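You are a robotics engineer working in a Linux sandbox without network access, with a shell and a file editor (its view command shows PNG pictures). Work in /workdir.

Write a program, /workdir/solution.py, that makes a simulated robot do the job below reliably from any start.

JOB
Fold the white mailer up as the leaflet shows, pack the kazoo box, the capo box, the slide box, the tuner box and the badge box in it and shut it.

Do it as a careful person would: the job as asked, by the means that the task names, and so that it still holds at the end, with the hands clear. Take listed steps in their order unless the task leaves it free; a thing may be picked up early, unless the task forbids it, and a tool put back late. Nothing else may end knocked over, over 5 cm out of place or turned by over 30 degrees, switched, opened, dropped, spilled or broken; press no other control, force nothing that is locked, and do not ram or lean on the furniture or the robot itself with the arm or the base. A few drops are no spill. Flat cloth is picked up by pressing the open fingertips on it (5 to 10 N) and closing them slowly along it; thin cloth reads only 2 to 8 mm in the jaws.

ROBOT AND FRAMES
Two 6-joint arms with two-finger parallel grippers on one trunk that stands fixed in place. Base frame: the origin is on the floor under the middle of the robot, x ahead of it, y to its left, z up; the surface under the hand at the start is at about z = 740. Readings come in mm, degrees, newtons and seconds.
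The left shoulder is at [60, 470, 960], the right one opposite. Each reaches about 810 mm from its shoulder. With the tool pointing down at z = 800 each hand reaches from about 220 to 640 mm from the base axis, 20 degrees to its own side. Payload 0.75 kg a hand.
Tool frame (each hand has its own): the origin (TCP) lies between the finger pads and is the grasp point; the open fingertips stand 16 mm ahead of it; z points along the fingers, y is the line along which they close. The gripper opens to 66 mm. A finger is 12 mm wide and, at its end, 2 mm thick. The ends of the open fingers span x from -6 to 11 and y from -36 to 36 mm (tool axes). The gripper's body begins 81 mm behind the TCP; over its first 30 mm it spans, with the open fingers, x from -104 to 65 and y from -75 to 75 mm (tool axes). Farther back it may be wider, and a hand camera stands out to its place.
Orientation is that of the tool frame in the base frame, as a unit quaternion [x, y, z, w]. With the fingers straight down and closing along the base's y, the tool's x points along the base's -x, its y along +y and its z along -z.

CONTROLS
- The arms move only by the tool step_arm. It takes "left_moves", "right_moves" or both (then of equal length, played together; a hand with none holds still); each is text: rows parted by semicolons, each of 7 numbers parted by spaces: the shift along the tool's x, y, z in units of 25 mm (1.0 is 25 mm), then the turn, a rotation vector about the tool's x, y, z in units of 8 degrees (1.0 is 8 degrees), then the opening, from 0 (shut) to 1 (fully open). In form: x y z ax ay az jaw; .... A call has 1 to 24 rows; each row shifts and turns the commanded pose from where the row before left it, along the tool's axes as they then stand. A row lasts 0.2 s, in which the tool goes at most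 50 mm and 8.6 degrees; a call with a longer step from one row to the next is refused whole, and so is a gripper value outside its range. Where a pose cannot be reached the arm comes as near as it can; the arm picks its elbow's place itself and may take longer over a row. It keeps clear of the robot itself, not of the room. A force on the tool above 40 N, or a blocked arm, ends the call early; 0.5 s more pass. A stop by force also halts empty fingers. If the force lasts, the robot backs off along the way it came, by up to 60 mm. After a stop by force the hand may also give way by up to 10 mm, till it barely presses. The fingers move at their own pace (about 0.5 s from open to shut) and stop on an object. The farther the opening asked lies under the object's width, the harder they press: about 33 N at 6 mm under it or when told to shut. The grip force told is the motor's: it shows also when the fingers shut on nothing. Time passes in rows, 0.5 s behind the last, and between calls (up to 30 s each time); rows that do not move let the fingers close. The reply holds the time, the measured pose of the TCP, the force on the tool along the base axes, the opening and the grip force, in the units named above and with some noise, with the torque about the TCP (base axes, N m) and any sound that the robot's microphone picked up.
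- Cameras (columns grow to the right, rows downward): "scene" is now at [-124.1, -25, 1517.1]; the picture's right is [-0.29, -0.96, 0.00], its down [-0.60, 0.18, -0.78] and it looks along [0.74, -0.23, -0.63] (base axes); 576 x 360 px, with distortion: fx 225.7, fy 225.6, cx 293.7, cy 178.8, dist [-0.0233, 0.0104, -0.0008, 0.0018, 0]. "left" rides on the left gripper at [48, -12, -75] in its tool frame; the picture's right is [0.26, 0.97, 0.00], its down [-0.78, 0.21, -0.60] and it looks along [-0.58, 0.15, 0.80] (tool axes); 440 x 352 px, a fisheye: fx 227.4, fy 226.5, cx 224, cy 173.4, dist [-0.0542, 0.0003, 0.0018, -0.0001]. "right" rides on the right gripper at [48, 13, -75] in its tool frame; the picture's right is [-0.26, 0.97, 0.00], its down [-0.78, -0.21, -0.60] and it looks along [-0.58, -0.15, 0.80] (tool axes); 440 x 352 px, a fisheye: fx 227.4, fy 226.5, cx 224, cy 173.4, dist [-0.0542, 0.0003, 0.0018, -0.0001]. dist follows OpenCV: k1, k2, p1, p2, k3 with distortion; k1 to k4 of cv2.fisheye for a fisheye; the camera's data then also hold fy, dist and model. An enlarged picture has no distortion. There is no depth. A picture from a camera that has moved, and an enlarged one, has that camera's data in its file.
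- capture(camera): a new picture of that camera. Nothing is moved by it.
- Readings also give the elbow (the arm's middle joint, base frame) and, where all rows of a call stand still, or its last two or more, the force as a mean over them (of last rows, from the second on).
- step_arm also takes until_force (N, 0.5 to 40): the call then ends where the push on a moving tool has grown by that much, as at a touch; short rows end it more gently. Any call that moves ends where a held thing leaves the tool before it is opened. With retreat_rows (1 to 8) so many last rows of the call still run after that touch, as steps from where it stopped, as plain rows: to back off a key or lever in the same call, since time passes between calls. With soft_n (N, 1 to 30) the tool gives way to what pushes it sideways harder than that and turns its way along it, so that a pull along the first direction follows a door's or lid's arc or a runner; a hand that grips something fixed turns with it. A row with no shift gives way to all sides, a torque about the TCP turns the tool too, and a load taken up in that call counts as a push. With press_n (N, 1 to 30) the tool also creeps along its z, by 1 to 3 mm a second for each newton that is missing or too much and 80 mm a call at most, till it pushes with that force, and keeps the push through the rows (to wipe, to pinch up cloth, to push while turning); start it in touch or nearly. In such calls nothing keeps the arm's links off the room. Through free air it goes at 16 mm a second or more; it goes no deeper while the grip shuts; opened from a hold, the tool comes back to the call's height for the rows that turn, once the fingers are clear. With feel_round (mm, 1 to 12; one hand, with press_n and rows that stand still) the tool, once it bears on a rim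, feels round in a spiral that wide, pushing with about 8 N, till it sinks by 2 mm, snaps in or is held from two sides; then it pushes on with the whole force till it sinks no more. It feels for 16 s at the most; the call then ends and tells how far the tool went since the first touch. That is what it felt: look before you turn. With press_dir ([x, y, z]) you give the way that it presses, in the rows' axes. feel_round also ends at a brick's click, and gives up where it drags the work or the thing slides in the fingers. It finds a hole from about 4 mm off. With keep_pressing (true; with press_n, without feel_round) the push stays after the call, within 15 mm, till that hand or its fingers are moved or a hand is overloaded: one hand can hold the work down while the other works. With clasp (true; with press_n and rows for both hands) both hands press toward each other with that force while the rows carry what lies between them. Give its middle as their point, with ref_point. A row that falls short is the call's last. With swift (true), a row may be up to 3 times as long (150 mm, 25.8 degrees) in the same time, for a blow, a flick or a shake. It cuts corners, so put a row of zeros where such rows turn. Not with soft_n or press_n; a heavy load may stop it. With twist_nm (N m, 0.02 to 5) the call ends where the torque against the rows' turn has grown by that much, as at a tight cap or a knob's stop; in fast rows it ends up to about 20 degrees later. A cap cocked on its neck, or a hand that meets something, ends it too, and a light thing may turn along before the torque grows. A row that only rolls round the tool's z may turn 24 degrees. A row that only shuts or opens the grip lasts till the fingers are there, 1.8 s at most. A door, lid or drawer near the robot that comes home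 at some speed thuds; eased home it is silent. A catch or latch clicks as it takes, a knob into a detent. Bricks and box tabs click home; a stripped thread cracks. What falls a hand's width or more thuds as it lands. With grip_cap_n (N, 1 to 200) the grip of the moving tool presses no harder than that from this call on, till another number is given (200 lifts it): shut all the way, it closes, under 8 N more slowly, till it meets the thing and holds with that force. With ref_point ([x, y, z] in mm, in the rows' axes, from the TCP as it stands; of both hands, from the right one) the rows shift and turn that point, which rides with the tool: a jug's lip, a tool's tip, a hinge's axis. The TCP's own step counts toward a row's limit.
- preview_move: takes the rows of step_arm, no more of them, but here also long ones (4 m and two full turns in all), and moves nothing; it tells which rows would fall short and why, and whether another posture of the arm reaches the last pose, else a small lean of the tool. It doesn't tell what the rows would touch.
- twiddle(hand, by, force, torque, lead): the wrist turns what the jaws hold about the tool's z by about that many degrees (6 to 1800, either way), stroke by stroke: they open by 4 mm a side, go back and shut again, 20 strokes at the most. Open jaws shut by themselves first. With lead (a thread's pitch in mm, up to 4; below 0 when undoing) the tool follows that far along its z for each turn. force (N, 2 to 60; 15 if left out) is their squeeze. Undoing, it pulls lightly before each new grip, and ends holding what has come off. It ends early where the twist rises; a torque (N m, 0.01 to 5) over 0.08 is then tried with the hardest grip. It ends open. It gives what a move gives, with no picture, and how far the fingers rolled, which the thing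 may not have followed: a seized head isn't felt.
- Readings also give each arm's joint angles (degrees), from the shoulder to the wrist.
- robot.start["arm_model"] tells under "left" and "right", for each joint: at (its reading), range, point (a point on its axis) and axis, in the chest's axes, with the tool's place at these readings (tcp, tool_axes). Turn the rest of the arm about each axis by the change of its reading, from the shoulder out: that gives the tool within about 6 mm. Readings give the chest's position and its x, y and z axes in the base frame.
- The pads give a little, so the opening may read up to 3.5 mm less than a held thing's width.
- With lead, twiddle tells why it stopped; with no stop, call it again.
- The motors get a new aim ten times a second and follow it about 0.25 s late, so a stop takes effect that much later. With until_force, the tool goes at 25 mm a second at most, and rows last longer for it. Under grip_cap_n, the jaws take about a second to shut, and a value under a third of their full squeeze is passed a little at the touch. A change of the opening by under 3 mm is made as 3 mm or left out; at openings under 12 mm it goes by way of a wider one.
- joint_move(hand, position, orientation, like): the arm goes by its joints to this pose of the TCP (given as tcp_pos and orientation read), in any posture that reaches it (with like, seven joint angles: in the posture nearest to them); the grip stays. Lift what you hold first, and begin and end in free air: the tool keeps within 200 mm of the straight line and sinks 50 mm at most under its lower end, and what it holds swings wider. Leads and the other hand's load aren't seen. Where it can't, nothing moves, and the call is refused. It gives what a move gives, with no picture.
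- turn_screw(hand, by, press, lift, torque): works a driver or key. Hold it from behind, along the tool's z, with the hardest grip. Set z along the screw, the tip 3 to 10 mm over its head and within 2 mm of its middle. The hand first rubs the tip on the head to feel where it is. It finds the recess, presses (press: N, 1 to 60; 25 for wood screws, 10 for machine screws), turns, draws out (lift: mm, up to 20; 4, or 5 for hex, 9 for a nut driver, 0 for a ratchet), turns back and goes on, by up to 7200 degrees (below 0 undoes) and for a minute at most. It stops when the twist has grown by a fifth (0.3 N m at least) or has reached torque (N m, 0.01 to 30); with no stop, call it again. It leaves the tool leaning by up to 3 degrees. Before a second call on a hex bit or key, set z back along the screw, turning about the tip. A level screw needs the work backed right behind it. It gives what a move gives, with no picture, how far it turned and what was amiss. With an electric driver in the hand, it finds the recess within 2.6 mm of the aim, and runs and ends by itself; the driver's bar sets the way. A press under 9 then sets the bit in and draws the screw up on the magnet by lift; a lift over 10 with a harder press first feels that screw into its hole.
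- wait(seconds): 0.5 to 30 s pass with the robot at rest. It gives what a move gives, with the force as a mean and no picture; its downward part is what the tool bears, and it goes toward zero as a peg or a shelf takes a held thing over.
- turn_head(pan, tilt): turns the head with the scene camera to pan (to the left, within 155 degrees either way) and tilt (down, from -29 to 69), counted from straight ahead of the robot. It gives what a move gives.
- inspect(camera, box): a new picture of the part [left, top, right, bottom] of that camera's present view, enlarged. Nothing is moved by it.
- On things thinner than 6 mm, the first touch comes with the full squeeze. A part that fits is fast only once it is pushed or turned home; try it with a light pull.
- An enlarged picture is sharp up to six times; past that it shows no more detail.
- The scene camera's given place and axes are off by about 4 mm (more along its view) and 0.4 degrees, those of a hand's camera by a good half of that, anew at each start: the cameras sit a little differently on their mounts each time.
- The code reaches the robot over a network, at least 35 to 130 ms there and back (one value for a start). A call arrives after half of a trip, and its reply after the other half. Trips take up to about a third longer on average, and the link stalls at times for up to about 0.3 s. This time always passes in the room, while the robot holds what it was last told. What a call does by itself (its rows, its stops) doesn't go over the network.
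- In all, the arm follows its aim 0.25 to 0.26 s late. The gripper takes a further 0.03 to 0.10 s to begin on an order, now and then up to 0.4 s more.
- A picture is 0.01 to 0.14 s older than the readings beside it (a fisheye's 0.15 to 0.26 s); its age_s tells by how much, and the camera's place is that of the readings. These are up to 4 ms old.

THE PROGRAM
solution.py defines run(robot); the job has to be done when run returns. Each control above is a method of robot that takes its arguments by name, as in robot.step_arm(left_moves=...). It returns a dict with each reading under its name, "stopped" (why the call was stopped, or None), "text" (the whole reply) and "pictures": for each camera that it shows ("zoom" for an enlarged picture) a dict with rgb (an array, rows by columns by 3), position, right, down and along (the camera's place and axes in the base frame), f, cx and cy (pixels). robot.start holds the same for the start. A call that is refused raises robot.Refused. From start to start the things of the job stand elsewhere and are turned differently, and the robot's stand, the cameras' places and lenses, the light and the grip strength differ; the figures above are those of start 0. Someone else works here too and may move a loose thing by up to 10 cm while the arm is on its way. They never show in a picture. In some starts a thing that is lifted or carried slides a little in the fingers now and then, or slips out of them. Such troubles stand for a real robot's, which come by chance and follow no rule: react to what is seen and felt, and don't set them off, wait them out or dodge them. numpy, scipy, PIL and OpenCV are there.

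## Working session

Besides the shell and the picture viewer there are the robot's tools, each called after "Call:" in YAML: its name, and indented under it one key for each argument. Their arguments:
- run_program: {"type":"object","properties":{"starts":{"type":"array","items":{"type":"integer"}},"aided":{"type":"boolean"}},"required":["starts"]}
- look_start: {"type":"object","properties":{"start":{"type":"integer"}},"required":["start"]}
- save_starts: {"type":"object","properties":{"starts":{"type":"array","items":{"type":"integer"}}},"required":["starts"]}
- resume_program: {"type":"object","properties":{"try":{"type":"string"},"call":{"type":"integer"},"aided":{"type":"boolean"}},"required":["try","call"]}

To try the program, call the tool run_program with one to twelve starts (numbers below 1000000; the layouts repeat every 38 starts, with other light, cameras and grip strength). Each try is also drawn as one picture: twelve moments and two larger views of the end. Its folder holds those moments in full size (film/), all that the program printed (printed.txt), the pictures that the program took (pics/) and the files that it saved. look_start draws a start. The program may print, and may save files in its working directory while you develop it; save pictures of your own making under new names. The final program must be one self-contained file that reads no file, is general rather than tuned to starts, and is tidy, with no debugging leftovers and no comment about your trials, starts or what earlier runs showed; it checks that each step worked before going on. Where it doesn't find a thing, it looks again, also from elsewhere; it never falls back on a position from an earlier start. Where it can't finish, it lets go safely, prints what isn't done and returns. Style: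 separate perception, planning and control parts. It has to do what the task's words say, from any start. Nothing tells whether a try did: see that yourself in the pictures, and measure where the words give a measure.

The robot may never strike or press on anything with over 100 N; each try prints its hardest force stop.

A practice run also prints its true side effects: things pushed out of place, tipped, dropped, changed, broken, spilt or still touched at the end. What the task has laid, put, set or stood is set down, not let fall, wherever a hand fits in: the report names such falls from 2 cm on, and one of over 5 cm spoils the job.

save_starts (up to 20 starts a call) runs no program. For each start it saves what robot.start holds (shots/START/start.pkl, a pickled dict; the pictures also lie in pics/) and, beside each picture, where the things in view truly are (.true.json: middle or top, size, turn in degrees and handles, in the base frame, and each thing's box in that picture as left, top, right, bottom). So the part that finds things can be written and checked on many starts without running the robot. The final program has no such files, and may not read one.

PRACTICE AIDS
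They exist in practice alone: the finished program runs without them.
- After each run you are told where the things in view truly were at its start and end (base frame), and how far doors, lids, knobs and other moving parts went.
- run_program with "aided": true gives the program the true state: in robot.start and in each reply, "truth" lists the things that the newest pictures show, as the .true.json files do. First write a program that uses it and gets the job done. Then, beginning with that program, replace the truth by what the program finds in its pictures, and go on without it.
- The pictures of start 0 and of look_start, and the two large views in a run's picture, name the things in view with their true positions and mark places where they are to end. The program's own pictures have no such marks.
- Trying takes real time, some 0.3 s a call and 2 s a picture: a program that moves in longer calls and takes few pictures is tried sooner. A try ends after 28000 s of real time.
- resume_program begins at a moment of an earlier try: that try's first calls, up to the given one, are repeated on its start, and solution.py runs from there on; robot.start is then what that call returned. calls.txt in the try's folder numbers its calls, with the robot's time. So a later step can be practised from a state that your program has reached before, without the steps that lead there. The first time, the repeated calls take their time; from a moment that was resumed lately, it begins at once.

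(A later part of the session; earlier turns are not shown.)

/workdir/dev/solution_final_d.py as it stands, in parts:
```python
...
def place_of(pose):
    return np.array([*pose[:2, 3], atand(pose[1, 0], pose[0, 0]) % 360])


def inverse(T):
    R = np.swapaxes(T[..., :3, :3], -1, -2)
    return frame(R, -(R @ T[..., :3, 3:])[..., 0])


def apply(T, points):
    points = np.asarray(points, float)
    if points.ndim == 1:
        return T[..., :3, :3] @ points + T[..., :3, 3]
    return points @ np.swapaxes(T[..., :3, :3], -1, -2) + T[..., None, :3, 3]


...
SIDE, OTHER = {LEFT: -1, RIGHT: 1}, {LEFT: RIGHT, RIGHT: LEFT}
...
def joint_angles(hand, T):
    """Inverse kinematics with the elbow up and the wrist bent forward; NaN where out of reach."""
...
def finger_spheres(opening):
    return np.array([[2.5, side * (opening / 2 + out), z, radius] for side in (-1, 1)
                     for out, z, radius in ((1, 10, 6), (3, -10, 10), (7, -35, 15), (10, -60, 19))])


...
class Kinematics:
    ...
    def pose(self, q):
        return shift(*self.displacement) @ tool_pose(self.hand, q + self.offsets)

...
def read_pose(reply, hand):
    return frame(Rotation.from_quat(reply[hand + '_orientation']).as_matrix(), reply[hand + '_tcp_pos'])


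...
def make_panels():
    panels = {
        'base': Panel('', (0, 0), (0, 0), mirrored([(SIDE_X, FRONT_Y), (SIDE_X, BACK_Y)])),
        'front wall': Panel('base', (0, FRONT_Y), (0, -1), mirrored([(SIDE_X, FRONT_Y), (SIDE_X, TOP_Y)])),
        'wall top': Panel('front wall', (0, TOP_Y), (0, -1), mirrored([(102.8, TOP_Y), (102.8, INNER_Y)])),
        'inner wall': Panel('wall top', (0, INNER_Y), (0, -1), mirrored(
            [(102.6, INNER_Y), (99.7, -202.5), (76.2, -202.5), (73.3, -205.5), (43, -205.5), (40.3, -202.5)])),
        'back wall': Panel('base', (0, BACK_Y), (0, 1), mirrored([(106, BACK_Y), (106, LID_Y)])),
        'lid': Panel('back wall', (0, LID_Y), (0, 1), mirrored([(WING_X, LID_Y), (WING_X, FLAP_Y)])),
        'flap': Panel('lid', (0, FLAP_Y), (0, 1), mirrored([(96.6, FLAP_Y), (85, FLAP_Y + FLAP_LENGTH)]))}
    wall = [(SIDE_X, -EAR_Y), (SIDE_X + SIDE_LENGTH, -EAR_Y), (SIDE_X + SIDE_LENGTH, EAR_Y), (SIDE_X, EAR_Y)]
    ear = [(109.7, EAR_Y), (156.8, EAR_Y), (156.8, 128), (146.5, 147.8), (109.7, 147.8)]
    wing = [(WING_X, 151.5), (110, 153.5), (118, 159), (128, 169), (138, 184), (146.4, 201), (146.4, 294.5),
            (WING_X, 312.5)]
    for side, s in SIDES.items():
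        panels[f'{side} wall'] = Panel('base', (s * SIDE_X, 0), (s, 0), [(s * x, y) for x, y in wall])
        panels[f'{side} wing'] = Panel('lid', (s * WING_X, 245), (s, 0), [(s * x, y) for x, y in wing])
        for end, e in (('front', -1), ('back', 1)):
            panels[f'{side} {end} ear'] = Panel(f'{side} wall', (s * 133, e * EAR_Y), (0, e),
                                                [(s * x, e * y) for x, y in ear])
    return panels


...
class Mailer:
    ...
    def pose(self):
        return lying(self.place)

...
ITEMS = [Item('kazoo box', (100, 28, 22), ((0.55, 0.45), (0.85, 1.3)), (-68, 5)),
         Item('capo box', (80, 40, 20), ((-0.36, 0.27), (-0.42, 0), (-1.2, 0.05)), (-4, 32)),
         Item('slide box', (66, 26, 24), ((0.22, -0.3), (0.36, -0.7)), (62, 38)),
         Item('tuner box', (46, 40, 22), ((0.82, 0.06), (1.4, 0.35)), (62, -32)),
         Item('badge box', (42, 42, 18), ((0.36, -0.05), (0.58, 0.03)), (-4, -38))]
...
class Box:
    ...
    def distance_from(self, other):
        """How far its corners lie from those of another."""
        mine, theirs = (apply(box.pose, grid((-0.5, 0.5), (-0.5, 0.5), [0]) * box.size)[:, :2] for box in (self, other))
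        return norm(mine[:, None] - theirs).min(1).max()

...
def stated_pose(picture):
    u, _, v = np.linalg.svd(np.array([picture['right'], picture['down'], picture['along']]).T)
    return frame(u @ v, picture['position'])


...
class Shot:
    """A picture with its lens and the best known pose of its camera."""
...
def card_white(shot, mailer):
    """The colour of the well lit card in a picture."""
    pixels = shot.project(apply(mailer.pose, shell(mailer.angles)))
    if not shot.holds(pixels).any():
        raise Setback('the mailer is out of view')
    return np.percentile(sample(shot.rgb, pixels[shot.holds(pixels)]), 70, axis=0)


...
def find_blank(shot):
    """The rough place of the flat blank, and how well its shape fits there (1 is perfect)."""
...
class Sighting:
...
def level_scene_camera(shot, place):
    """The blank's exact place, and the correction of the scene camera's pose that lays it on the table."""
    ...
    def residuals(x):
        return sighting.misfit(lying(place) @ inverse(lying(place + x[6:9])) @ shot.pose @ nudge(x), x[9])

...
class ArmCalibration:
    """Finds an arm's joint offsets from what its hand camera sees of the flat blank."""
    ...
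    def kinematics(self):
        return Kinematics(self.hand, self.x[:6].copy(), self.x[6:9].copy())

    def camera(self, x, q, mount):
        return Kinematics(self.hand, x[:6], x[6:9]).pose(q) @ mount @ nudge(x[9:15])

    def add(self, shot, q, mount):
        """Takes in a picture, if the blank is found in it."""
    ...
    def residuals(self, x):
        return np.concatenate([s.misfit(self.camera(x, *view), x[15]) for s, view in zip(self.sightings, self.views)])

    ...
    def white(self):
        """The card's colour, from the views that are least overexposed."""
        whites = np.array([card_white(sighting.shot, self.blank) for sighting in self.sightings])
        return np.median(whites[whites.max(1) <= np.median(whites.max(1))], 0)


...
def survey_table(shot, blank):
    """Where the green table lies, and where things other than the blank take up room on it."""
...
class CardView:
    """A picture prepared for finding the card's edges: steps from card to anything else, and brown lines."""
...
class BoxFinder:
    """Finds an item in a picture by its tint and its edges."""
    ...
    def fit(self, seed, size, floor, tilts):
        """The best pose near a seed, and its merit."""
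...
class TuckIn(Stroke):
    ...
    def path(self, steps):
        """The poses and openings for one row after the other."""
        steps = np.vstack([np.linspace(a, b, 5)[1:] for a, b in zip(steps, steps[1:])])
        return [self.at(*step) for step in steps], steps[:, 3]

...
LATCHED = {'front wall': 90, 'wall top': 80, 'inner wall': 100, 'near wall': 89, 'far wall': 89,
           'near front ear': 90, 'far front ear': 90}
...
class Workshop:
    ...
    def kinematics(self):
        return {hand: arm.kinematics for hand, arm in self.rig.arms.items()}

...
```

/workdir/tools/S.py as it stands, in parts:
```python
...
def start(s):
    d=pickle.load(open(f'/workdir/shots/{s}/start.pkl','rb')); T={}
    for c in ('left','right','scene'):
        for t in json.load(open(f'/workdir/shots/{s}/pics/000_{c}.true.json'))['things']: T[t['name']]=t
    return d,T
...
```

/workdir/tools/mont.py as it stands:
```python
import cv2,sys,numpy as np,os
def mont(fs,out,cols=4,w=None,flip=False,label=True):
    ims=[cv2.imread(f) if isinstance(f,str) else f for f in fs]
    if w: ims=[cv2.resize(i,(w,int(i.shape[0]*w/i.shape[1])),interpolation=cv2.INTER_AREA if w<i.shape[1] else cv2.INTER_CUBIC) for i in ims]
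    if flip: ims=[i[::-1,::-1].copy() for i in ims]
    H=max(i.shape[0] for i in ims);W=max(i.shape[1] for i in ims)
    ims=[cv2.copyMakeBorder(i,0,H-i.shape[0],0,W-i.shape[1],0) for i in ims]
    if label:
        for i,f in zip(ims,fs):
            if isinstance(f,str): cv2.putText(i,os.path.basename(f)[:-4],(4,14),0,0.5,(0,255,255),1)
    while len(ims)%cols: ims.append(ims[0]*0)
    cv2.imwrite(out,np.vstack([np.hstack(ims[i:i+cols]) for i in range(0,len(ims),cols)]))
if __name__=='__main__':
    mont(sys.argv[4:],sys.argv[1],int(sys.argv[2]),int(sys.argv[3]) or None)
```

View /workdir/view/end143.png

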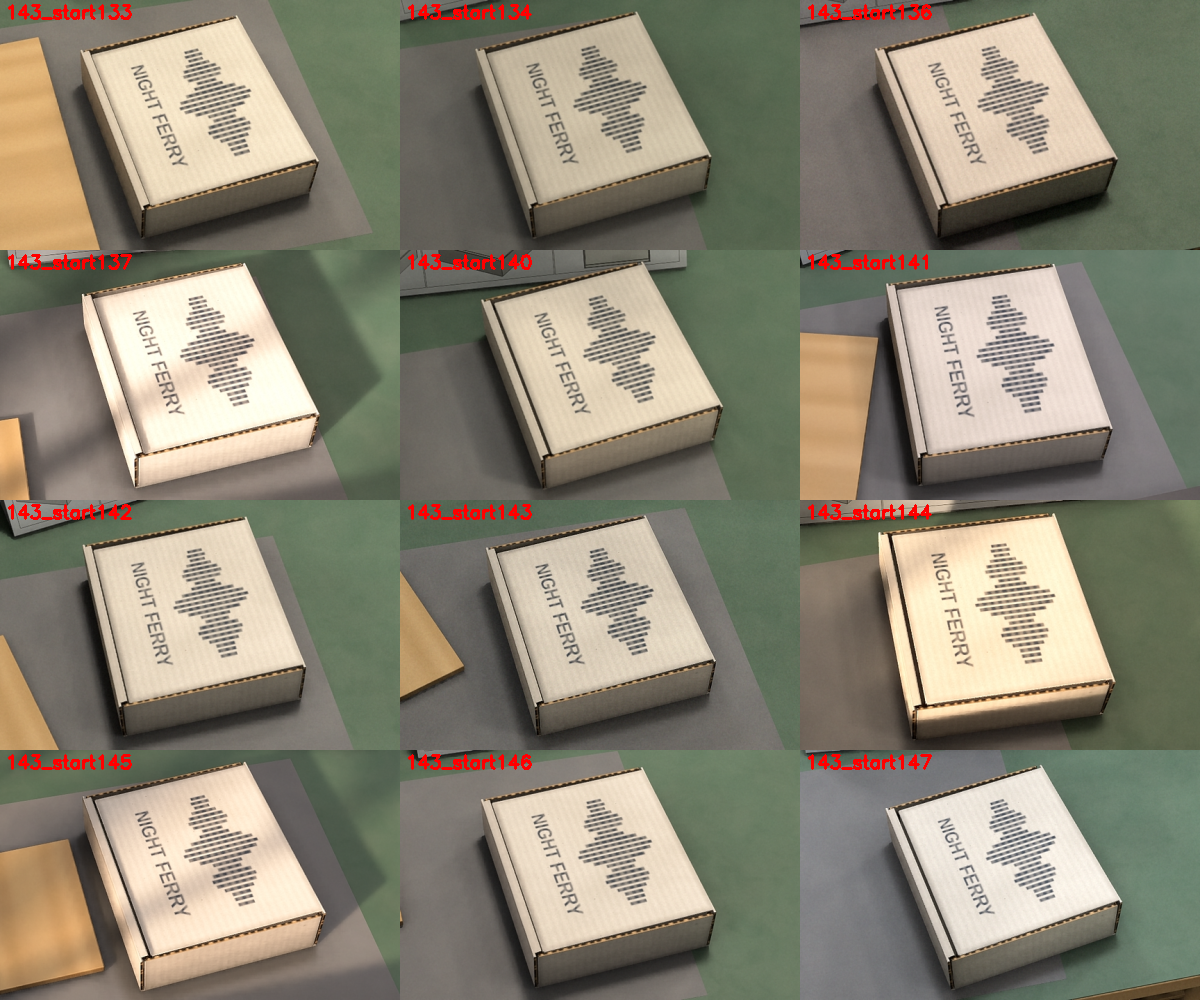

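View /workdir/view/tray143.png

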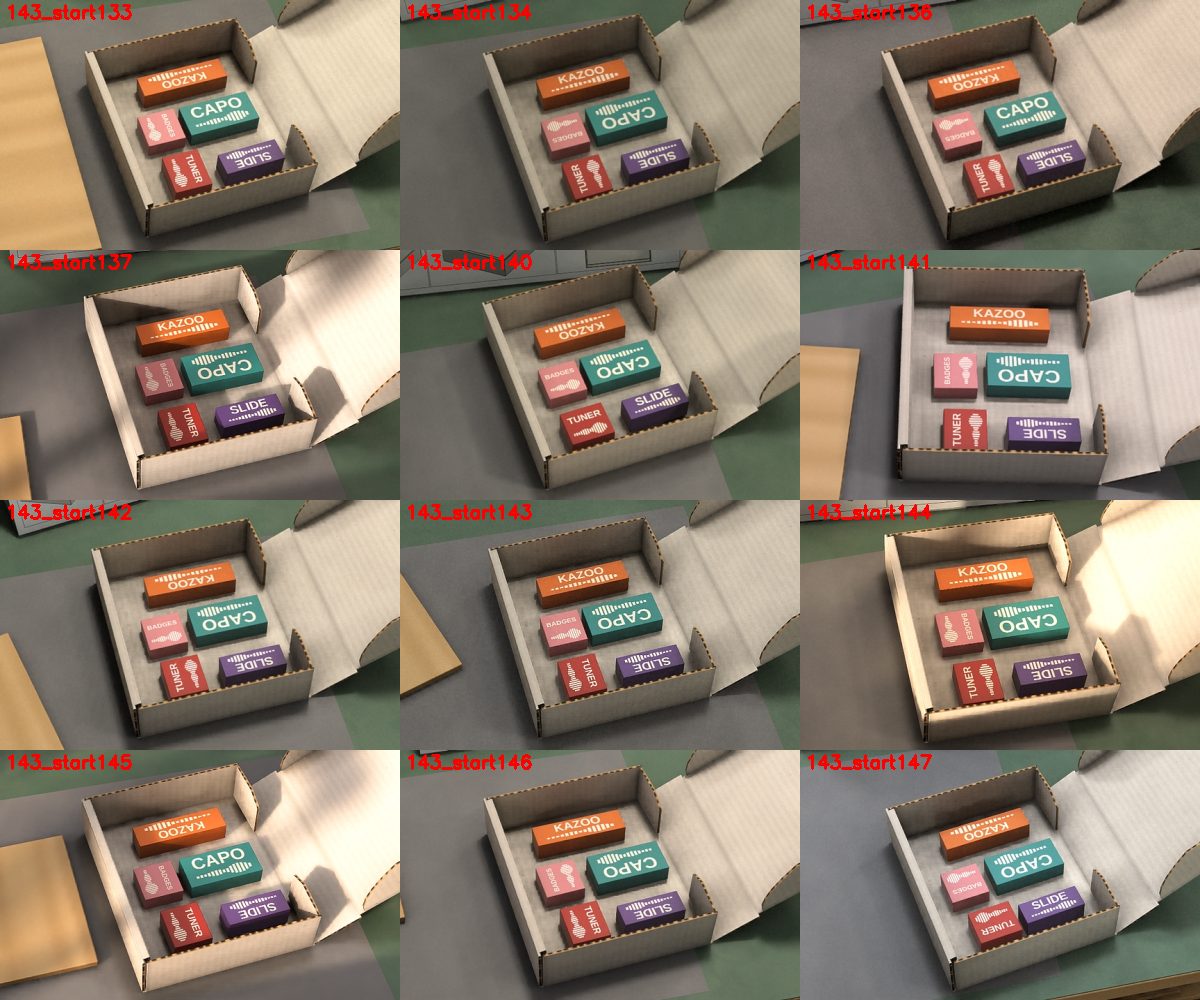

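```bash
cd /workdir; cat src/d3_boxes.py; python3 - <<'E'
import re
L=[l.split() for l in open('runs/143_start141/calls.txt')]
print(len(L))
print(' '.join(f"{l[0]}:{l[3][:4]}" for l in L[760:1010] if l[3]!='step_arm'))
E
ls runs/143_start141/pics | tail -190 | tr '\n' ' '
```

```text
# ======================================================================================================
# Perception: the boxes
# ======================================================================================================
# A tint is a range of colours, given by a line through pairs of log(red / green) and log(green / blue).

SURROUNDINGS = {'felt, grey and wood': ((-0.21, 0.15), (0, 0), (0.15, 0.25), (0.3, 0.8)),
                'shaded card': ((0, 0), (0.12, 0.08)), 'blue cloth': ((-0.2, -0.25), (-0.7, -0.6))}
CUBE_EDGES = np.array([np.roll([0, a, b], axis) for axis in range(3) for a in (-1, 1) for b in (-1, 1)], float)


def tint_mask(shot, white, tint):
    """How surely each pixel is nearer to one tint than to all others, from 0 to 1."""
    chroma = -np.diff(np.log(cv2.GaussianBlur(shot.rgb, (0, 0), 0.7) / white + 0.03), axis=2)

    def distance(*tints):
        gaps = []
        for first, last in (pair for line in tints for pair in zip(line, line[1:])):
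            offset, along = chroma - first, np.subtract(last, first)
            gaps.append(norm(offset - np.clip(offset @ along / (along @ along), 0, 1)[..., None] * along))
        return np.min(gaps, 0)

    others = [*SURROUNDINGS.values(), *(item.tint for item in ITEMS if item.tint != tint)]
    return np.clip(0.5 + (distance(*others) - distance(tint)) / 0.12, 0, 1).astype(np.float32)


def panels_before(shot, mailer, point):
    """The pixels in which the mailer's panels would hide things near a point."""
    mask = np.zeros(shot.rgb.shape[:2], np.uint8)
    for panel, pose in zip(PANELS.values(), panel_frames(mailer)):
        if np.prod(apply(inverse(pose), [point, shot.pose[:3, 3]])[:, 2]) < 0:
            corners = shot.project(apply(pose, np.c_[panel.outline, np.full(len(panel.outline), CARD / 2)]))
            cv2.fillPoly(mask, [np.clip(corners, -1e4, 1e4).astype(np.int32)], 1)
    return cv2.dilate(mask, np.ones((7, 7)))


class BoxFinder:
    """Finds an item in a picture by its tint and its edges."""

    def __init__(self, view, item, mailer, board, others):
        self.shot, self.item, self.mailer, self.board, self.others = view.shot, item, mailer, board, others
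        mask = tint_mask(view.shot, view.white, item.tint)
        self.patches = cv2.morphologyEx((mask > 0.5).astype(np.uint8), cv2.MORPH_OPEN, np.ones((3, 3)))
        self.free = np.maximum(view.looks[..., 3], self.patches)
        self.solid = cv2.morphologyEx(mask, cv2.MORPH_CLOSE, np.ones((11, 11)))
        self.tones = np.log(cv2.GaussianBlur(view.shot.rgb, (0, 0), 0.7) + 25)
        self.eye, self.layers = view.shot.pose[:3, 3], {}

    def floors(self, point):
        """The heights on which a box near a point may rest: the ground there, and the tops of other boxes."""
        cell = tuple(np.clip(map_cells(point), 0, np.array(self.board.shape) - 1).astype(int))
        in_tray = label_at(LABELS, apply(inverse(self.mailer.pose), point)) == 0
        tops = [other.skin()[:, 2].max() for other in self.others if norm((other.skin() - point)[:, :2]).min() < 25]
        return [TABLE + (CARD if in_tray else BOARD_HEIGHT * self.board[cell])] + sorted(tops)[-1:]

    def seeds(self):
        """Points at half a box's height behind the largest patches of the tint."""
        whole = cv2.morphologyEx(self.patches, cv2.MORPH_CLOSE, np.ones((7, 7)))
        _, _, stats, centres = cv2.connectedComponentsWithStats(whole)
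        points = grid(span(100, 1000, 4), span(-900, 700, 4), [TABLE + 16])
        pixels, seeds = self.shot.project(points), []
        for label in 1 + np.argsort(-stats[1:, cv2.CC_STAT_AREA])[:4]:
            point = points[norm(pixels - centres[label]).argmin()]
            if 250 < stats[label, cv2.CC_STAT_AREA] * (norm(point - self.eye) / self.shot.picture['f']) ** 2 < 9000:
                seeds.append(point)
        return seeds

    def poses(self, rows, size, floor):
        """Poses of the box's middle for rows of x, y, yaw and two tilts, with its lowest corner on the floor."""
        R = spin(2, rows[:, 2]) @ spin(0, rows[:, 3]) @ spin(1, rows[:, 4])
        return frame(R, np.c_[rows[:, :2], floor + np.abs(R[:, 2]) @ size / 2])

    def agreement(self, poses, size, free, slack):
        """For each pose: how well its edges agree with the picture, from 0 to 1, and the share that is in view."""
        points = (CUBE_EDGES[:, None] / 2 + (1 - np.abs(CUBE_EDGES))[:, None] * span(-0.42, 0.42, 0.14)[:, None]) * size
        faces = (apply(inverse(poses), self.eye)[:, None] * CUBE_EDGES > size / 2).sum(-1)[..., None]
        pixels = self.shot.project(apply(poses, points.reshape(-1, 3))).reshape(len(poses), 12, -1, 2)
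        chords = (pixels[:, :, -1] - pixels[:, :, 0])[:, :, None]
        normals = unit(chords[..., ::-1] * [1, -1])
        normals = normals * np.sign(((pixels - pixels.mean((1, 2), keepdims=True)) * normals).sum(-1, keepdims=True))
        if slack not in self.layers:
            self.layers[slack] = cv2.GaussianBlur(self.solid, (0, 0), 0.7 + slack / 2)
        inside, outside = (sample(self.layers[slack], pixels + reach * normals) for reach in (-2.8 - slack, 2 + slack))
        contrast = saturated(norm(sample(self.tones, pixels + normals) - sample(self.tones, pixels - normals)), 0.25)
        crisp = 0.4 * (slack < 2)
        on_silhouette = (1 - crisp) * (inside - outside) + crisp * contrast
        values = np.where(faces == 1, on_silhouette, np.minimum(contrast + 0.4, 1))
        weights = norm(chords) * ((faces == 1) + crisp * (faces == 2)) * np.ones(pixels.shape[2])
        known = weights * sample(free, pixels) * self.shot.holds(pixels) / weights.sum((1, 2), keepdims=True)
        return (values * known).sum((1, 2)), known.sum((1, 2))

    def fit(self, seed, size, floor, tilts):
        """The best pose near a seed, and its merit."""
        free = self.free * (1 - panels_before(self.shot, self.mailer, seed))
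        scale = self.shot.picture['f'] / norm(seed - self.eye)
        middle = seed + (self.eye - seed) * (floor + size[2] / 2 - seed[2]) / (self.eye - seed)[2]
        rows = grid(span(-14, 14, 7), span(-14, 14, 7), span(0, 165, 15), tilts, tilts) + np.r_[middle[:2], 0, 0, 0]
        for step in (4, 2, 1, 0.5, 0.5):
            slack = int(step * scale)
            merits = in_batches(lambda some: self.agreement(self.poses(some, size, floor), size, free, slack)[0], rows)
            changes = grid(*[(-1, 0, 1)] * 3, *[np.sign(tilts)] * 2) * [step, step, 1.8 * step, 2.5 * step, 2.5 * step]
            rows = (rows[np.argsort(-merits)[:6], None] + changes).reshape(-1, 5)
        poses = self.poses(rows, size, floor)
        merits, shares = self.agreement(poses, size, free, 0)
        best = merits.argmax()
        return poses[best] @ shift(z=-size[2] / 2), merits[best] / (0.7 * shares[best] + 0.3)

    def find(self, known):
        """The box as it lies, and the merit of that fit. Flat on the ground and near its known place is likeliest."""
        flat, found = np.array(self.item.size, float), [(None, 0.0)]
        sides = [size for size in (flat[[0, 2, 1]], flat[[1, 2, 0]]) if size[2] < 47]
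        for seed in self.seeds():
            ground, *tops = self.floors(seed)
            ways = ([(flat, ground, (0,), 0)] + [(size, ground, (0,), 0.05) for size in sides]
                    + [(flat, top, (0,), 0.05) for top in tops]
                    + [(flat, ground, (-24, 0, 24), 0.13 - 0.05 * len(tops))])
            for size, floor, tilts, oddness in ways:
                oddness += 0.15 * bool(known and norm(seed - known.pose[:3, 3]) > 150)
                if max(merit for _, merit in found) < 0.9 - oddness:
                    pose, merit = self.fit(seed, size, floor, tilts)
                    found.append((Box(self.item, pose, size), merit - oddness))
        return max(found, key=lambda each: each[1])
1351
771:insp 772:insp 773:insp 774:insp 775:insp 776:insp 777:insp 778:insp 779:insp 780:insp 781:insp 782:insp 783:insp 784:insp 785:insp 787:capt 789:insp 792:capt 796:capt 801:insp 802:insp 811:insp 812:insp 813:insp 814:insp 815:insp 816:insp 817:insp 819:capt 822:capt 826:insp 827:insp 829:insp 830:insp 840:insp 841:insp 843:insp 844:insp 845:insp 846:insp 848:capt 852:capt 856:capt 860:capt 863:insp 864:insp 865:insp 866:insp 867:insp 868:insp 870:capt 874:capt 878:capt 882:capt 885:insp 886:insp 888:insp 889:insp 900:insp 901:insp 903:insp 904:insp 905:insp 906:insp 908:capt 912:capt 916:capt 920:capt 923:insp 924:insp 925:insp 926:insp 927:insp 928:insp 930:capt 934:capt 938:capt 942:capt 945:insp 946:insp 948:insp 949:insp 960:insp 961:insp 963:insp 964:insp 965:insp 966:insp 968:capt 972:capt 976:capt 980:capt 983:insp 984:insp 985:insp 986:insp 987:insp 988:insp 990:capt 994:capt 998:capt 1002:capt 1005:insp 1006:insp 1008:insp 1009:insp
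701_zoom.json 701_zoom.png 703_zoom.json 703_zoom.png 704_zoom.json 704_zoom.png 725_zoom.json 725_zoom.png 726_zoom.json 726_zoom.png 741_zoom.json 741_zoom.png 742_zoom.json 742_zoom.png 754_zoom.json 754_zoom.png 755_zoom.json 755_zoom.png 768_zoom.json 768_zoom.png 769_zoom.json 769_zoom.png 771_zoom.json 771_zoom.png 772_zoom.json 772_zoom.png 782_zoom.json 782_zoom.png 783_zoom.json 783_zoom.png 787_zoom.json 787_zoom.png 788_zoom.json 788_zoom.png 796_zoom.json 796_zoom.png 797_zoom.json 797_zoom.png 831_zoom.json 831_zoom.png 832_zoom.json 832_zoom.png 833_zoom.json 833_zoom.png 834_zoom.json 834_zoom.png 835_zoom.json 835_zoom.png 836_zoom.json 836_zoom.png 837_zoom.json 837_zoom.png 838_zoom.json 838_zoom.png 839_zoom.json 839_zoom.png 840_zoom.json 840_zoom.png 841_zoom.json 841_zoom.png 842_zoom.json 842_zoom.png 843_zoom.json 843_zoom.png 844_zoom.json 844_zoom.png 845_zoom.json 845_zoom.png 847_left.json 847_left.png 849_zoom.json 849_zoom.png 852_right.json 852_right.png 856_right.json 856_right.png 861_zoom.json 861_zoom.png 862_zoom.json 862_zoom.png 871_zoom.json 871_zoom.png 872_zoom.json 872_zoom.png 873_zoom.json 873_zoom.png 874_zoom.json 874_zoom.png 875_zoom.json 875_zoom.png 876_zoom.json 876_zoom.png 877_zoom.json 877_zoom.png 880_right.json 880_right.png 883_right.json 883_right.png 887_zoom.json 887_zoom.png 888_zoom.json 888_zoom.png 890_zoom.json 890_zoom.png 891_zoom.json 891_zoom.png 901_zoom.json 901_zoom.png 902_zoom.json 902_zoom.png 904_zoom.json 904_zoom.png 905_zoom.json 905_zoom.png 906_zoom.json 906_zoom.png 907_zoom.json 907_zoom.png 909_left.json 909_left.png 913_right.json 913_right.png 917_left.json 917_left.png 922_right.json 922_right.png 925_zoom.json 925_zoom.png 926_zoom.json 926_zoom.png 927_zoom.json 927_zoom.png 928_zoom.json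 928_zoom.png 929_zoom.json 929_zoom.png 930_zoom.json 930_zoom.png 932_left.json 932_left.png 936_right.json 936_right.png 940_left.json 940_left.png 944_right.json 944_right.png 947_zoom.json 947_zoom.png 948_zoom.json 948_zoom.png 951_zoom.json 951_zoom.png 952_zoom.json 952_zoom.png 963_zoom.json 963_zoom.png 964_zoom.json 964_zoom.png 966_zoom.json 966_zoom.png 967_zoom.json 967_zoom.png 968_zoom.json 968_zoom.png 969_zoom.json 969_zoom.png 971_left.json 971_left.png 975_right.json 975_right.png 979_left.json 979_left.png 983_right.json 983_right.png 986_zoom.json 986_zoom.png 987_zoom.json 987_zoom.png 988_zoom.json 988_zoom.png 989_zoom.json 989_zoom.png 990_zoom.json 990_zoom.png 991_zoom.json 991_zoom.png 994_left.json 994_left.png 998_right.json 998_right.png 
```

```bash
cd /workdir; python3 - <<'E'
import cv2,numpy as np
D='runs/143_start141/pics/'
fs=['874_zoom','880_right','883_right','904_zoom','909_left','913_right','917_left','922_right']
ims=[]
for f in fs:
    i=cv2.resize(cv2.imread(D+f+'.png'),(400,300),interpolation=cv2.INTER_AREA); cv2.putText(i,f,(5,18),0,.6,(0,0,255),2); ims.append(i)
cv2.imwrite('view/a.png',np.vstack([np.hstack(ims[:4]),np.hstack(ims[4:])]))
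E
```

```text
(no output)
```

View /workdir/view/a.png

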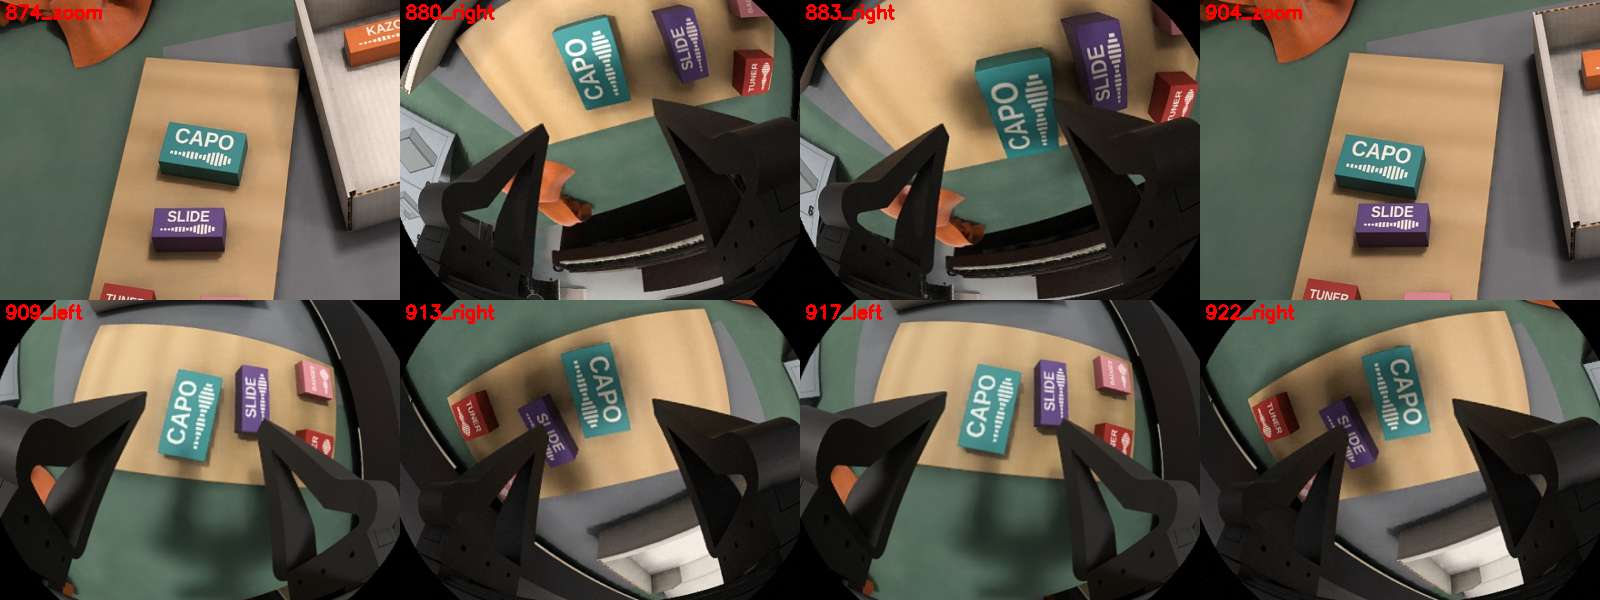

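```bash
cd /workdir; ls runs/143_start141/pics | grep png | sort -n | head -44 | tr '\n' ' '; cat runs/143_start141/pics/909_left.json | cut -c1-600; sed -n 60,147p src/b_arms.py; grep -n "class ArmCalibration" -A75 src/d*.py | cut -d- -f3- 
```

```text
000_left.png 000_right.png 000_scene.png 011_scene.png 012_zoom.png 013_zoom.png 018_right.png 022_right.png 025_right.png 029_right.png 033_right.png 036_right.png 041_right.png 045_right.png 050_right.png 054_right.png 058_right.png 063_right.png 067_right.png 071_right.png 075_zoom.png 076_zoom.png 081_left.png 084_left.png 088_left.png 091_left.png 094_left.png 098_left.png 101_left.png 104_left.png 107_left.png 111_left.png 114_left.png 117_left.png 121_left.png 124_left.png 128_zoom.png 129_zoom.png 132_zoom.png 133_zoom.png 156_zoom.png 157_zoom.png 158_right.png 183_zoom.png {"position": [380.2, 54.2, 927.5], "right": [-0.9599, 0.2467, 0.1335], "down": [0.2571, 0.9641, 0.0668], "along": [-0.1123, 0.0984, -0.9888], "f": 227.4, "cx": 224.0, "cy": 173.4, "fy": 226.5, "dist": [-0.0542, 0.0003, 0.0018, -0.0001], "model": "fisheye", "age_s": 0.197}
    return (np.array([shoulder, shoulder, elbow, wrist, wrist, wrist]),
            np.array([side * Z, R[0][:, 1], R[0][:, 1], side * R[2][:, 2], R[3][:, 1], side * R[5][:, 2]]))


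def joint_torques(hand, q, point, force):
    """Torques (N m) about the six axes of a force that acts at a point."""
    origins, axes = joint_axes(hand, q)
    return (np.cross(point - origins, force) * axes).sum(1) / 1000


def compliance(hand, q, part):
    """By how many millimetres a part of the hand gives upward for each newton."""
    torques = joint_torques(hand, q, apply(tool_pose(hand, q), part), Z)
    return 1000 * np.radians(torques @ (torques / STIFFNESS))


def gravity_torques(hand, q):
    elbow, wrist, R = links(hand, q)
    masses = ((2, 0.79, SHOULDER[hand] + R[1] @ [20, 0, 205]), (3, 0.74, elbow + 0.6 * (wrist - elbow)),
              (6, 0.95, wrist + R[5][:, 2] * 90))
    return sum(joint_torques(hand, q, centre, -9.81 * mass * Z) * (np.arange(6) < borne_by)
               for borne_by, mass, centre in masses)


def finger_spheres(opening):
    return np.array([[2.5, side * (opening / 2 + out), z, radius] for side in (-1, 1)
                     for out, z, radius in ((1, 10, 6), (3, -10, 10), (7, -35, 15), (10, -60, 19))])


def arm_spheres(hand, q, opening):
    """Centres and radii of spheres that cover fingers, gripper and forearm."""
    elbow, wrist, _ = links(hand, q)
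    spheres = np.vstack([finger_spheres(opening), HAND_SPHERES])
    forearm = wrist[..., None, :] + (elbow - wrist)[..., None, :] * FOREARM_SPHERES[:, None]
    centres = np.concatenate([apply(tool_pose(hand, q), spheres[:, :3]), forearm], -2)
    return centres, np.r_[spheres[:, 3], [40] * len(FOREARM_SPHERES)]


def pointing(point, along, closing, part=TIP):
    """The tool pose that puts a part of the hand at a point, with given finger and closing directions."""
    along = unit(along)
    closing = unit(closing - along * np.dot(closing, along))
    R = np.stack([np.cross(closing, along), closing, along], 1)
    return frame(R, point - R @ part)


def fingertip(side, opening):
    return TIP + Y * side * (opening / 2 + 0.5)


@dataclass
class Kinematics:
    """One arm's map between joint readings and where its tool really is."""
    hand: str
    offsets: np.ndarray = field(default_factory=lambda: np.zeros(6))
    displacement: np.ndarray = field(default_factory=lambda: np.zeros(3))

    def pose(self, q):
        return shift(*self.displacement) @ tool_pose(self.hand, q + self.offsets)

    def joints(self, T):
        return joint_angles(self.hand, shift(*-self.displacement) @ T) - self.offsets

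    def spheres(self, q, opening):
        centres, radii = arm_spheres(self.hand, q + self.offsets, opening)
        return centres + self.displacement, radii

    def silhouette(self, q, opening):
        """Generous spheres round all that may hide things from the head: the arm and its half of the trunk."""
        centres, radii = self.spheres(q, opening)
        shoulder = SHOULDER[self.hand]
        trunk = np.linspace(shoulder * [1, 0, 1], shoulder, 10)
        upper_arm = np.linspace(shoulder, links(self.hand, q)[0], 8)
        return np.vstack([centres, trunk, upper_arm]), np.r_[radii + 16, [95] * 10, [75] * 8]


def read_pose(reply, hand):
    return frame(Rotation.from_quat(reply[hand + '_orientation']).as_matrix(), reply[hand + '_tcp_pos'])


def read_joints(reply, hand):
    """The joint readings, sharpened with the finer digits of the pose reading."""
    q = np.delete(np.array(reply[hand + '_joint angles'], float), 2)
    read, model = read_pose(reply, hand), tool_pose(hand, q)
    origins, axes = joint_axes(hand, q)
    rates = np.vstack([np.radians(np.cross(axes, model[:3, 3] - origins).T) / 0.25, axes.T / 0.06, np.eye(6) / 0.05])
    gaps = np.r_[(read - model)[:3, 3] / 0.25, turn_vector(read @ inverse(model)) / 0.06, np.zeros(6)]
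    return q + np.linalg.lstsq(rates, gaps, rcond=None)[0]
src/d1_pictures.py:213:class ArmCalibration:
    """Finds an arm's joint offsets from what its hand camera sees of the flat blank."""
    SPREAD = [3] * 6 + [5] * 3 + [2.5] * 3 + [0.4] * 3 + [0.4]

    def __init__(self, hand, blank):
        self.hand, self.blank = hand, blank
        self.x = np.zeros(len(self.SPREAD))     # joint offsets, displacement, the camera's seat, bloom
        self.views, self.sightings = [], []

    @property
    def kinematics(self):
        return Kinematics(self.hand, self.x[:6].copy(), self.x[6:9].copy())

    def camera(self, x, q, mount):
        return Kinematics(self.hand, x[:6], x[6:9]).pose(q) @ mount @ nudge(x[9:15])

    def add(self, shot, q, mount):
        """Takes in a picture, if the blank is found in it."""
        camera = aim_at_blank(shot, self.camera(self.x, q, mount), self.blank.pose)
        camera, share = fit_camera(shot, camera, self.blank.pose, (16, 10, 6, 4, 3, 3))
        sighting = trace_blank(shot, camera, self.blank.pose, 3)
        if share > 0.2 and share * len(BLANK_RIM) > 0.8 * len(sighting.points):
            self.views.append((q, mount))
            self.sightings.append(sighting)
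            self.solve((20, 4, 1))

    def residuals(self, x):
        return np.concatenate([s.misfit(self.camera(x, *view), x[15]) for s, view in zip(self.sightings, self.views)])

    def solve(self, softnesses):
        for softness in softnesses:
            self.x = robust_fit(self.residuals, self.SPREAD, softness, self.x, 2)

    def is_sound(self):
        return len(self.views) >= 5 and np.median(np.abs(self.residuals(self.x))) < 1.0

    def white(self):
        """The card's colour, from the views that are least overexposed."""
        whites = np.array([card_white(sighting.shot, self.blank) for sighting in self.sightings])
        return np.median(whites[whites.max(1) <= np.median(whites.max(1))], 0)


# ======================================================================================================
# Perception: the table and what else stands on it
# ======================================================================================================

TABLE_DEPTH, HIDDEN_BY_TRUNK = 790.0, 245.0


@dataclass
class Survey:
    table: np.ndarray       # masks over the map
    clutter: np.ndarray
    board: np.ndarray
    leaflet: np.ndarray     # place


def wire_samples(corners, step):
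    """Points and tangents along a line through the corners."""
    corners = np.array(corners, float)
    pieces = [(a + unit(b - a) * s, unit(b - a)) for a, b in zip(corners, corners[1:])
              for s in span(step / 3, norm(b - a) - step / 3, step)]
    return np.array([p for p, _ in pieces]), np.array([t for _, t in pieces])


def find_leaflet(shot):
    """The place at which the frame of the standing leaflet best meets edges, with a pale face within."""
    face = LEAFLET_FACE
    points, tangents = wire_samples([*face, face[0]], 30)
    inner = face.mean(0) + 0.85 * (points[::2] - face.mean(0))
    edges, colours = EdgeMap(shot, 0.04), cv2.GaussianBlur(shot.rgb, (0, 0), 2)
    pale = np.clip((2 * colours.min(2) - colours.max(2)) / 90, 0, 1)

    def merit(places, slack):
        poses = lying(places)
        rim = edges.evidence(apply(poses, points), apply(frame(poses[:, :3, :3]), tangents), slack)
```

```bash
cd /workdir/tools; export OMP_NUM_THREADS=1 PYTHONPATH=$PYTHONPATH:.; cat > rebuild.py <<'E'
"""rebuilds what a final-build try had learnt, from its pictures"""
from S import *
class Try:
    def __init__(s,run):
        s.D=f'/workdir/runs/{run}/pics/'; s.fs=sorted((os.path.basename(f)[:-4] for f in glob.glob(s.D+'*.png')),key=lambda f:int(f.split('_')[0]))
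        st=start(0)[0]; s.mount={h:inverse(read_pose(st,h))@stated_pose(st['pictures'][h]) for h in SIDE}
        fs=[f for f in s.fs if not f.startswith('000')]; scene=Shot(s.pic(fs[0])); place,_=find_blank(scene)
        place,s.corr,_=level_scene_camera(Shot(s.pic(fs[1])),place); s.blank=Mailer(place); s.scene=Shot(scene.picture,s.corr); s.white=card_white(s.scene,s.blank)
        s.survey=survey_table(Shot(s.pic(fs[2]),s.corr),s.blank.pose); s.cal={}
        for h in SIDE:
            c=ArmCalibration(h,s.blank)
            for f in [f for f in fs[:35] if f.endswith(h)][:14]:
                shot=Shot(s.pic(f)); c.add(shot,s.q(shot,h),s.mount[h])
            s.cal[h]=c; print(h,len(c.views),np.median(np.abs(c.residuals(c.x))).round(2),c.x)
    def pic(s,f): return pic(s.D+f+'.png')
    def q(s,shot,h): return joint_angles(h,shot.pose@inverse(s.mount[h]))
    def view(s,f,opening=58):
        h=f.split('_')[1]
        if h=='zoom': return CardView(Shot(s.pic(f),s.corr),s.white,(np.zeros((1,3)),np.zeros(1)))
        shot=Shot(s.pic(f)); c=s.cal[h]; q=s.q(shot,h); shot.pose=c.camera(c.x,q,s.mount[h]); F=finger_spheres(opening)
        return CardView(shot,c.white(),(apply(c.kinematics.pose(q),F[:,:3]),F[:,3]+8))
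E
cat > t28.py <<'E'
from rebuild import *
T=Try('143_start141'); M=Mailer(np.array([370,-215,180.]),{**T.blank.angles,**LATCHED,'back wall':30}); I={i.name:i for i in ITEMS}
def find(f,n,others,known=None):
    F=BoxFinder(T.view(f),I[n],M,T.survey.board,others); fit=F.fit; log=[]
    def g(seed,size,floor,tilts):
        p,m=fit(seed,size,floor,tilts); log.append('[%s fl %.0f t%d %s %.2f]'%(size.astype(int),floor,len(tilts),place_of(p).round(),m)); return p,m
    F.fit=g; b,m=F.find(known); print(f,n,place_of(b.pose),b.pose[2,3],'%.2f'%m,*log); return b
s=find('905_zoom','slide box',[]); c=find('904_zoom','capo box',[s])
for f in ('909_left','913_right','917_left','922_right'):
    b=find(f,'capo box',[s],c); print('   ',b.distance_from(c).round(1)); find(f,'slide box',[c],s)
E
python3 t28.py
```

```text
left 14 0.12 [-0.7 -1.1  0.8  4.  -2.8  1.7 -1.5  2.5 -1.2 -0.3 -0.5 -0.5 -0.1  0.  -0.   0.1]
right 13 0.24 [ 0.2  0.3 -0.3  0.5 -1.6  2.5 -1.7 -2.3  0.5  2.  -1.6 -3.1 -0.2  0.   0.   0.4]Traceback (most recent call last):
  File "/workdir/tools/t28.py", line 8, in <module>
    s=find('905_zoom','slide box',[]); c=find('904_zoom','capo box',[s])
  File "/workdir/tools/t28.py", line 7, in find
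    F.fit=g; b,m=F.find(known); print(f,n,place_of(b.pose),b.pose[2,3],'%.2f'%m,*log); return b
                 ~~~~~~^^^^^^^
  File "/workdir/src/z_dev.py", line 87, in dev_find
    r = _find(f, known); DEV['finds'].append(dict(call=f.shot.picture['call'], pose=f.shot.pose, merit=r[1], box=r[0])); return r
                                                       ~~~~~~~~~~~~~~^^^^^^^^
KeyError: 'call'
```

```bash
cd /workdir/tools; export OMP_NUM_THREADS=1 PYTHONPATH=$PYTHONPATH:.; sed -i "s|def pic(s,f): return pic(s.D+f+'.png')|def pic(s,f): return {**pic(s.D+f+'.png'),'call':f}|" rebuild.py; python3 t28.py
```

```text
left 14 0.12 [-0.7 -1.1  0.8  4.  -2.8  1.7 -1.5  2.5 -1.2 -0.3 -0.5 -0.5 -0.1  0.  -0.   0.1]
right 13 0.24 [ 0.2  0.3 -0.3  0.5 -1.6  2.5 -1.7 -2.3  0.5  2.  -1.6 -3.1 -0.2  0.   0.   0.4]
905_zoom slide box [315.9  31.2  77.7] 749.0 0.73 [[66 26 24] fl 749 t1 [316.  31.  78.] 0.73] [[66 24 26] fl 749 t1 [315.  31.  80.] 0.70] [[66 26 24] fl 749 t3 [315.  31.  81.] 0.74]
904_zoom capo box [373.4  37.8  69. ] 749.0 0.68 [[80 40 20] fl 749 t1 [373.  38.  69.] 0.68] [[80 20 40] fl 749 t1 [369.  35.  69.] 0.47] [[80 40 20] fl 749 t3 [362.  38.  75.] 0.69]
909_left capo box [374.2  29.4  69.6] 749.0 0.89 [[80 40 20] fl 749 t1 [374.  29.  70.] 0.89]
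    8.8
909_left slide box [315.2  21.   79.2] 749.0 0.85 [[66 26 24] fl 749 t1 [315.  21.  79.] 0.85] [[66 24 26] fl 749 t1 [316.  21.  79.] 0.80]
913_right capo box [371.9  42.1  68.1] 749.0 0.86 [[80 40 20] fl 749 t1 [372.  42.  68.] 0.86]
    5.3
913_right slide box [313.9  35.5  77.7] 749.0 0.72 [[66 26 24] fl 749 t1 [314.  35.  78.] 0.72] [[66 24 26] fl 749 t1 [315.  35.  78.] 0.70] [[66 26 24] fl 749 t3 [314.  35.  78.] 0.66]
917_left capo box [373.7  28.5  69.6] 749.0 0.90 [[80 40 20] fl 749 t1 [374.  29.  70.] 0.90]
    9.6
917_left slide box [314.7  18.6  78.3] 749.0 0.78 [[66 26 24] fl 749 t1 [315.  19.  78.] 0.78] [[66 24 26] fl 749 t1 [315.  18.  78.] 0.76]
922_right capo box [372.4  43.2  68.7] 749.0 0.86 [[80 40 20] fl 749 t1 [372.  43.  69.] 0.86]
    5.7
922_right slide box [314.   36.   77.4] 749.0 0.72 [[66 26 24] fl 749 t1 [314.  36.  77.] 0.72] [[66 24 26] fl 749 t1 [315.  36.  79.] 0.70] [[66 26 24] fl 749 t3 [314.  37.  78.] 0.68]
```

```bash
cd /workdir; cmp solution.py dev/solution_final_d.py && echo same; wc -l solution.py; ls src; grep -n "def approach" -A70 src/g3_packing.py
```

```text
same
3274 solution.py
a_geometry.py
b_arms.py
c_mailer.py
d1_pictures.py
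d2_tracking.py
d3_boxes.py
e1_room.py
e2_strokes.py
e3_stations.py
e4_packing.py
f_control.py
g1_job.py
g2_folding.py
g3_packing.py
g4_run.py
z_dev.py
zz_exp.py
79:    def approach(self, box):
80-        """Plans a transfer and brings its hand over the box, which the hand's camera then measures."""
81-        for _ in range(4):
82-            transfer = self.plan_transfer(box, self.mailer)
83-            self.park(OTHER[transfer.hand])
84-            self.failed_grasps.append((transfer.hand, box.pose @ transfer.grasp))
85-            self.travel(transfer.hand, transfer.over(box.pose), transfer.opening)
86-            self.failed_grasps.pop()
87-            planned, box = box, self.locate(box.item, transfer.hand)
88-            if box.distance_from(planned) < 7 and abs((box.pose - planned.pose)[2, 3]) < 12:
89-                return box.turned_like(planned), transfer
90-        raise Setback(f'the {box.item.name} does not stay where it was seen')
91-
92-    def slide_box(self, box, transfer):
93-        rig, hand, touch = self.rig, transfer.hand, box.pose @ transfer.grasp
94-        rig.line(hand, shift(z=14) @ touch)
95-        rig.settle(hand)
96-        self.last_look(box, hand)
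97-        rig.line(hand, touch, step=4)
98-        rig.bear(hand, 7)
99-        rig.grip(hand, 0, rows=2)
100-        rig.line(hand, transfer.goal @ transfer.grasp, step=5)
101-        rig.bear(hand, 0)
102-        rig.line(hand, transfer.over(transfer.goal))
103-        self.park(hand)
104-        self.boxes[box.item.name] = Box(box.item, transfer.goal, box.size)
105-        if self.locate(box.item).distance_from(box) < 10:
106-            raise Setback(f'the {box.item.name} did not slide')
107-
108-    def carry_box(self, box, transfer):
109-        self.pick_up(box, transfer)
110-        try:
111-            self.deliver(box, transfer)
112-        except Setback:
113-            self.put_back(box, transfer)
114-            raise
115-
116-    def last_look(self, box, hand):
117-        """The box as it is seen from right above it, where it has to be still."""
118-        seen, merit = self.find(box.item, self.hand_view(hand))
119-        if merit > (self.PLAIN + self.FAINT) / 2 and seen.distance_from(box) > 11:
120-            raise Setback(f'the {box.item.name} has been moved')
121-        return seen.turned_like(box) if merit > self.PLAIN and abs((seen.pose - box.pose)[2, 3]) < 3 else box
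122-
123-    def check_held(self, box, transfer):
124-        if abs(self.rig.opening(transfer.hand) + 1 - transfer.width) > 8:
125-            raise Setback(f'the {box.item.name} is not held')
126-
127-    def pick_up(self, box, transfer):
128-        rig, hand, grasp = self.rig, transfer.hand, box.pose @ transfer.grasp
129-        if norm((rig.goal(hand) - transfer.over(box.pose))[:3, 3]) > 20:
130-            self.travel(hand, transfer.over(box.pose), transfer.opening)
131-        rig.line(hand, shift(z=30) @ grasp)
132-        rig.settle(hand)
133-        grasp = self.last_look(box, hand).pose @ transfer.grasp
134-        rig.line(hand, shift(z=22) @ grasp, grasp, step=6)
135-        if (rig.pose(hand) - grasp)[2, 3] > 6:
136-            raise Setback(f'the fingers did not get down beside the {box.item.name}')
137-        rig.grip(hand, 0, 18, rows=6)
138-        self.check_held(box, transfer)
139-
140-    def deliver(self, box, transfer):
141-        rig, hand, tray = self.rig, transfer.hand, self.mailer.pose
142-        rig.line(hand, shift(z=CARRY_HEIGHT) @ rig.goal(hand))
143-        self.check_held(box, transfer)
144-        self.travel(hand, transfer.over(transfer.goal), load=25)
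145-        self.check_held(box, transfer)
146-        goal = transfer.goal
147-        if transfer.into_tray:
148-            self.look()
149-            goal = self.mailer.pose @ inverse(tray) @ goal
```

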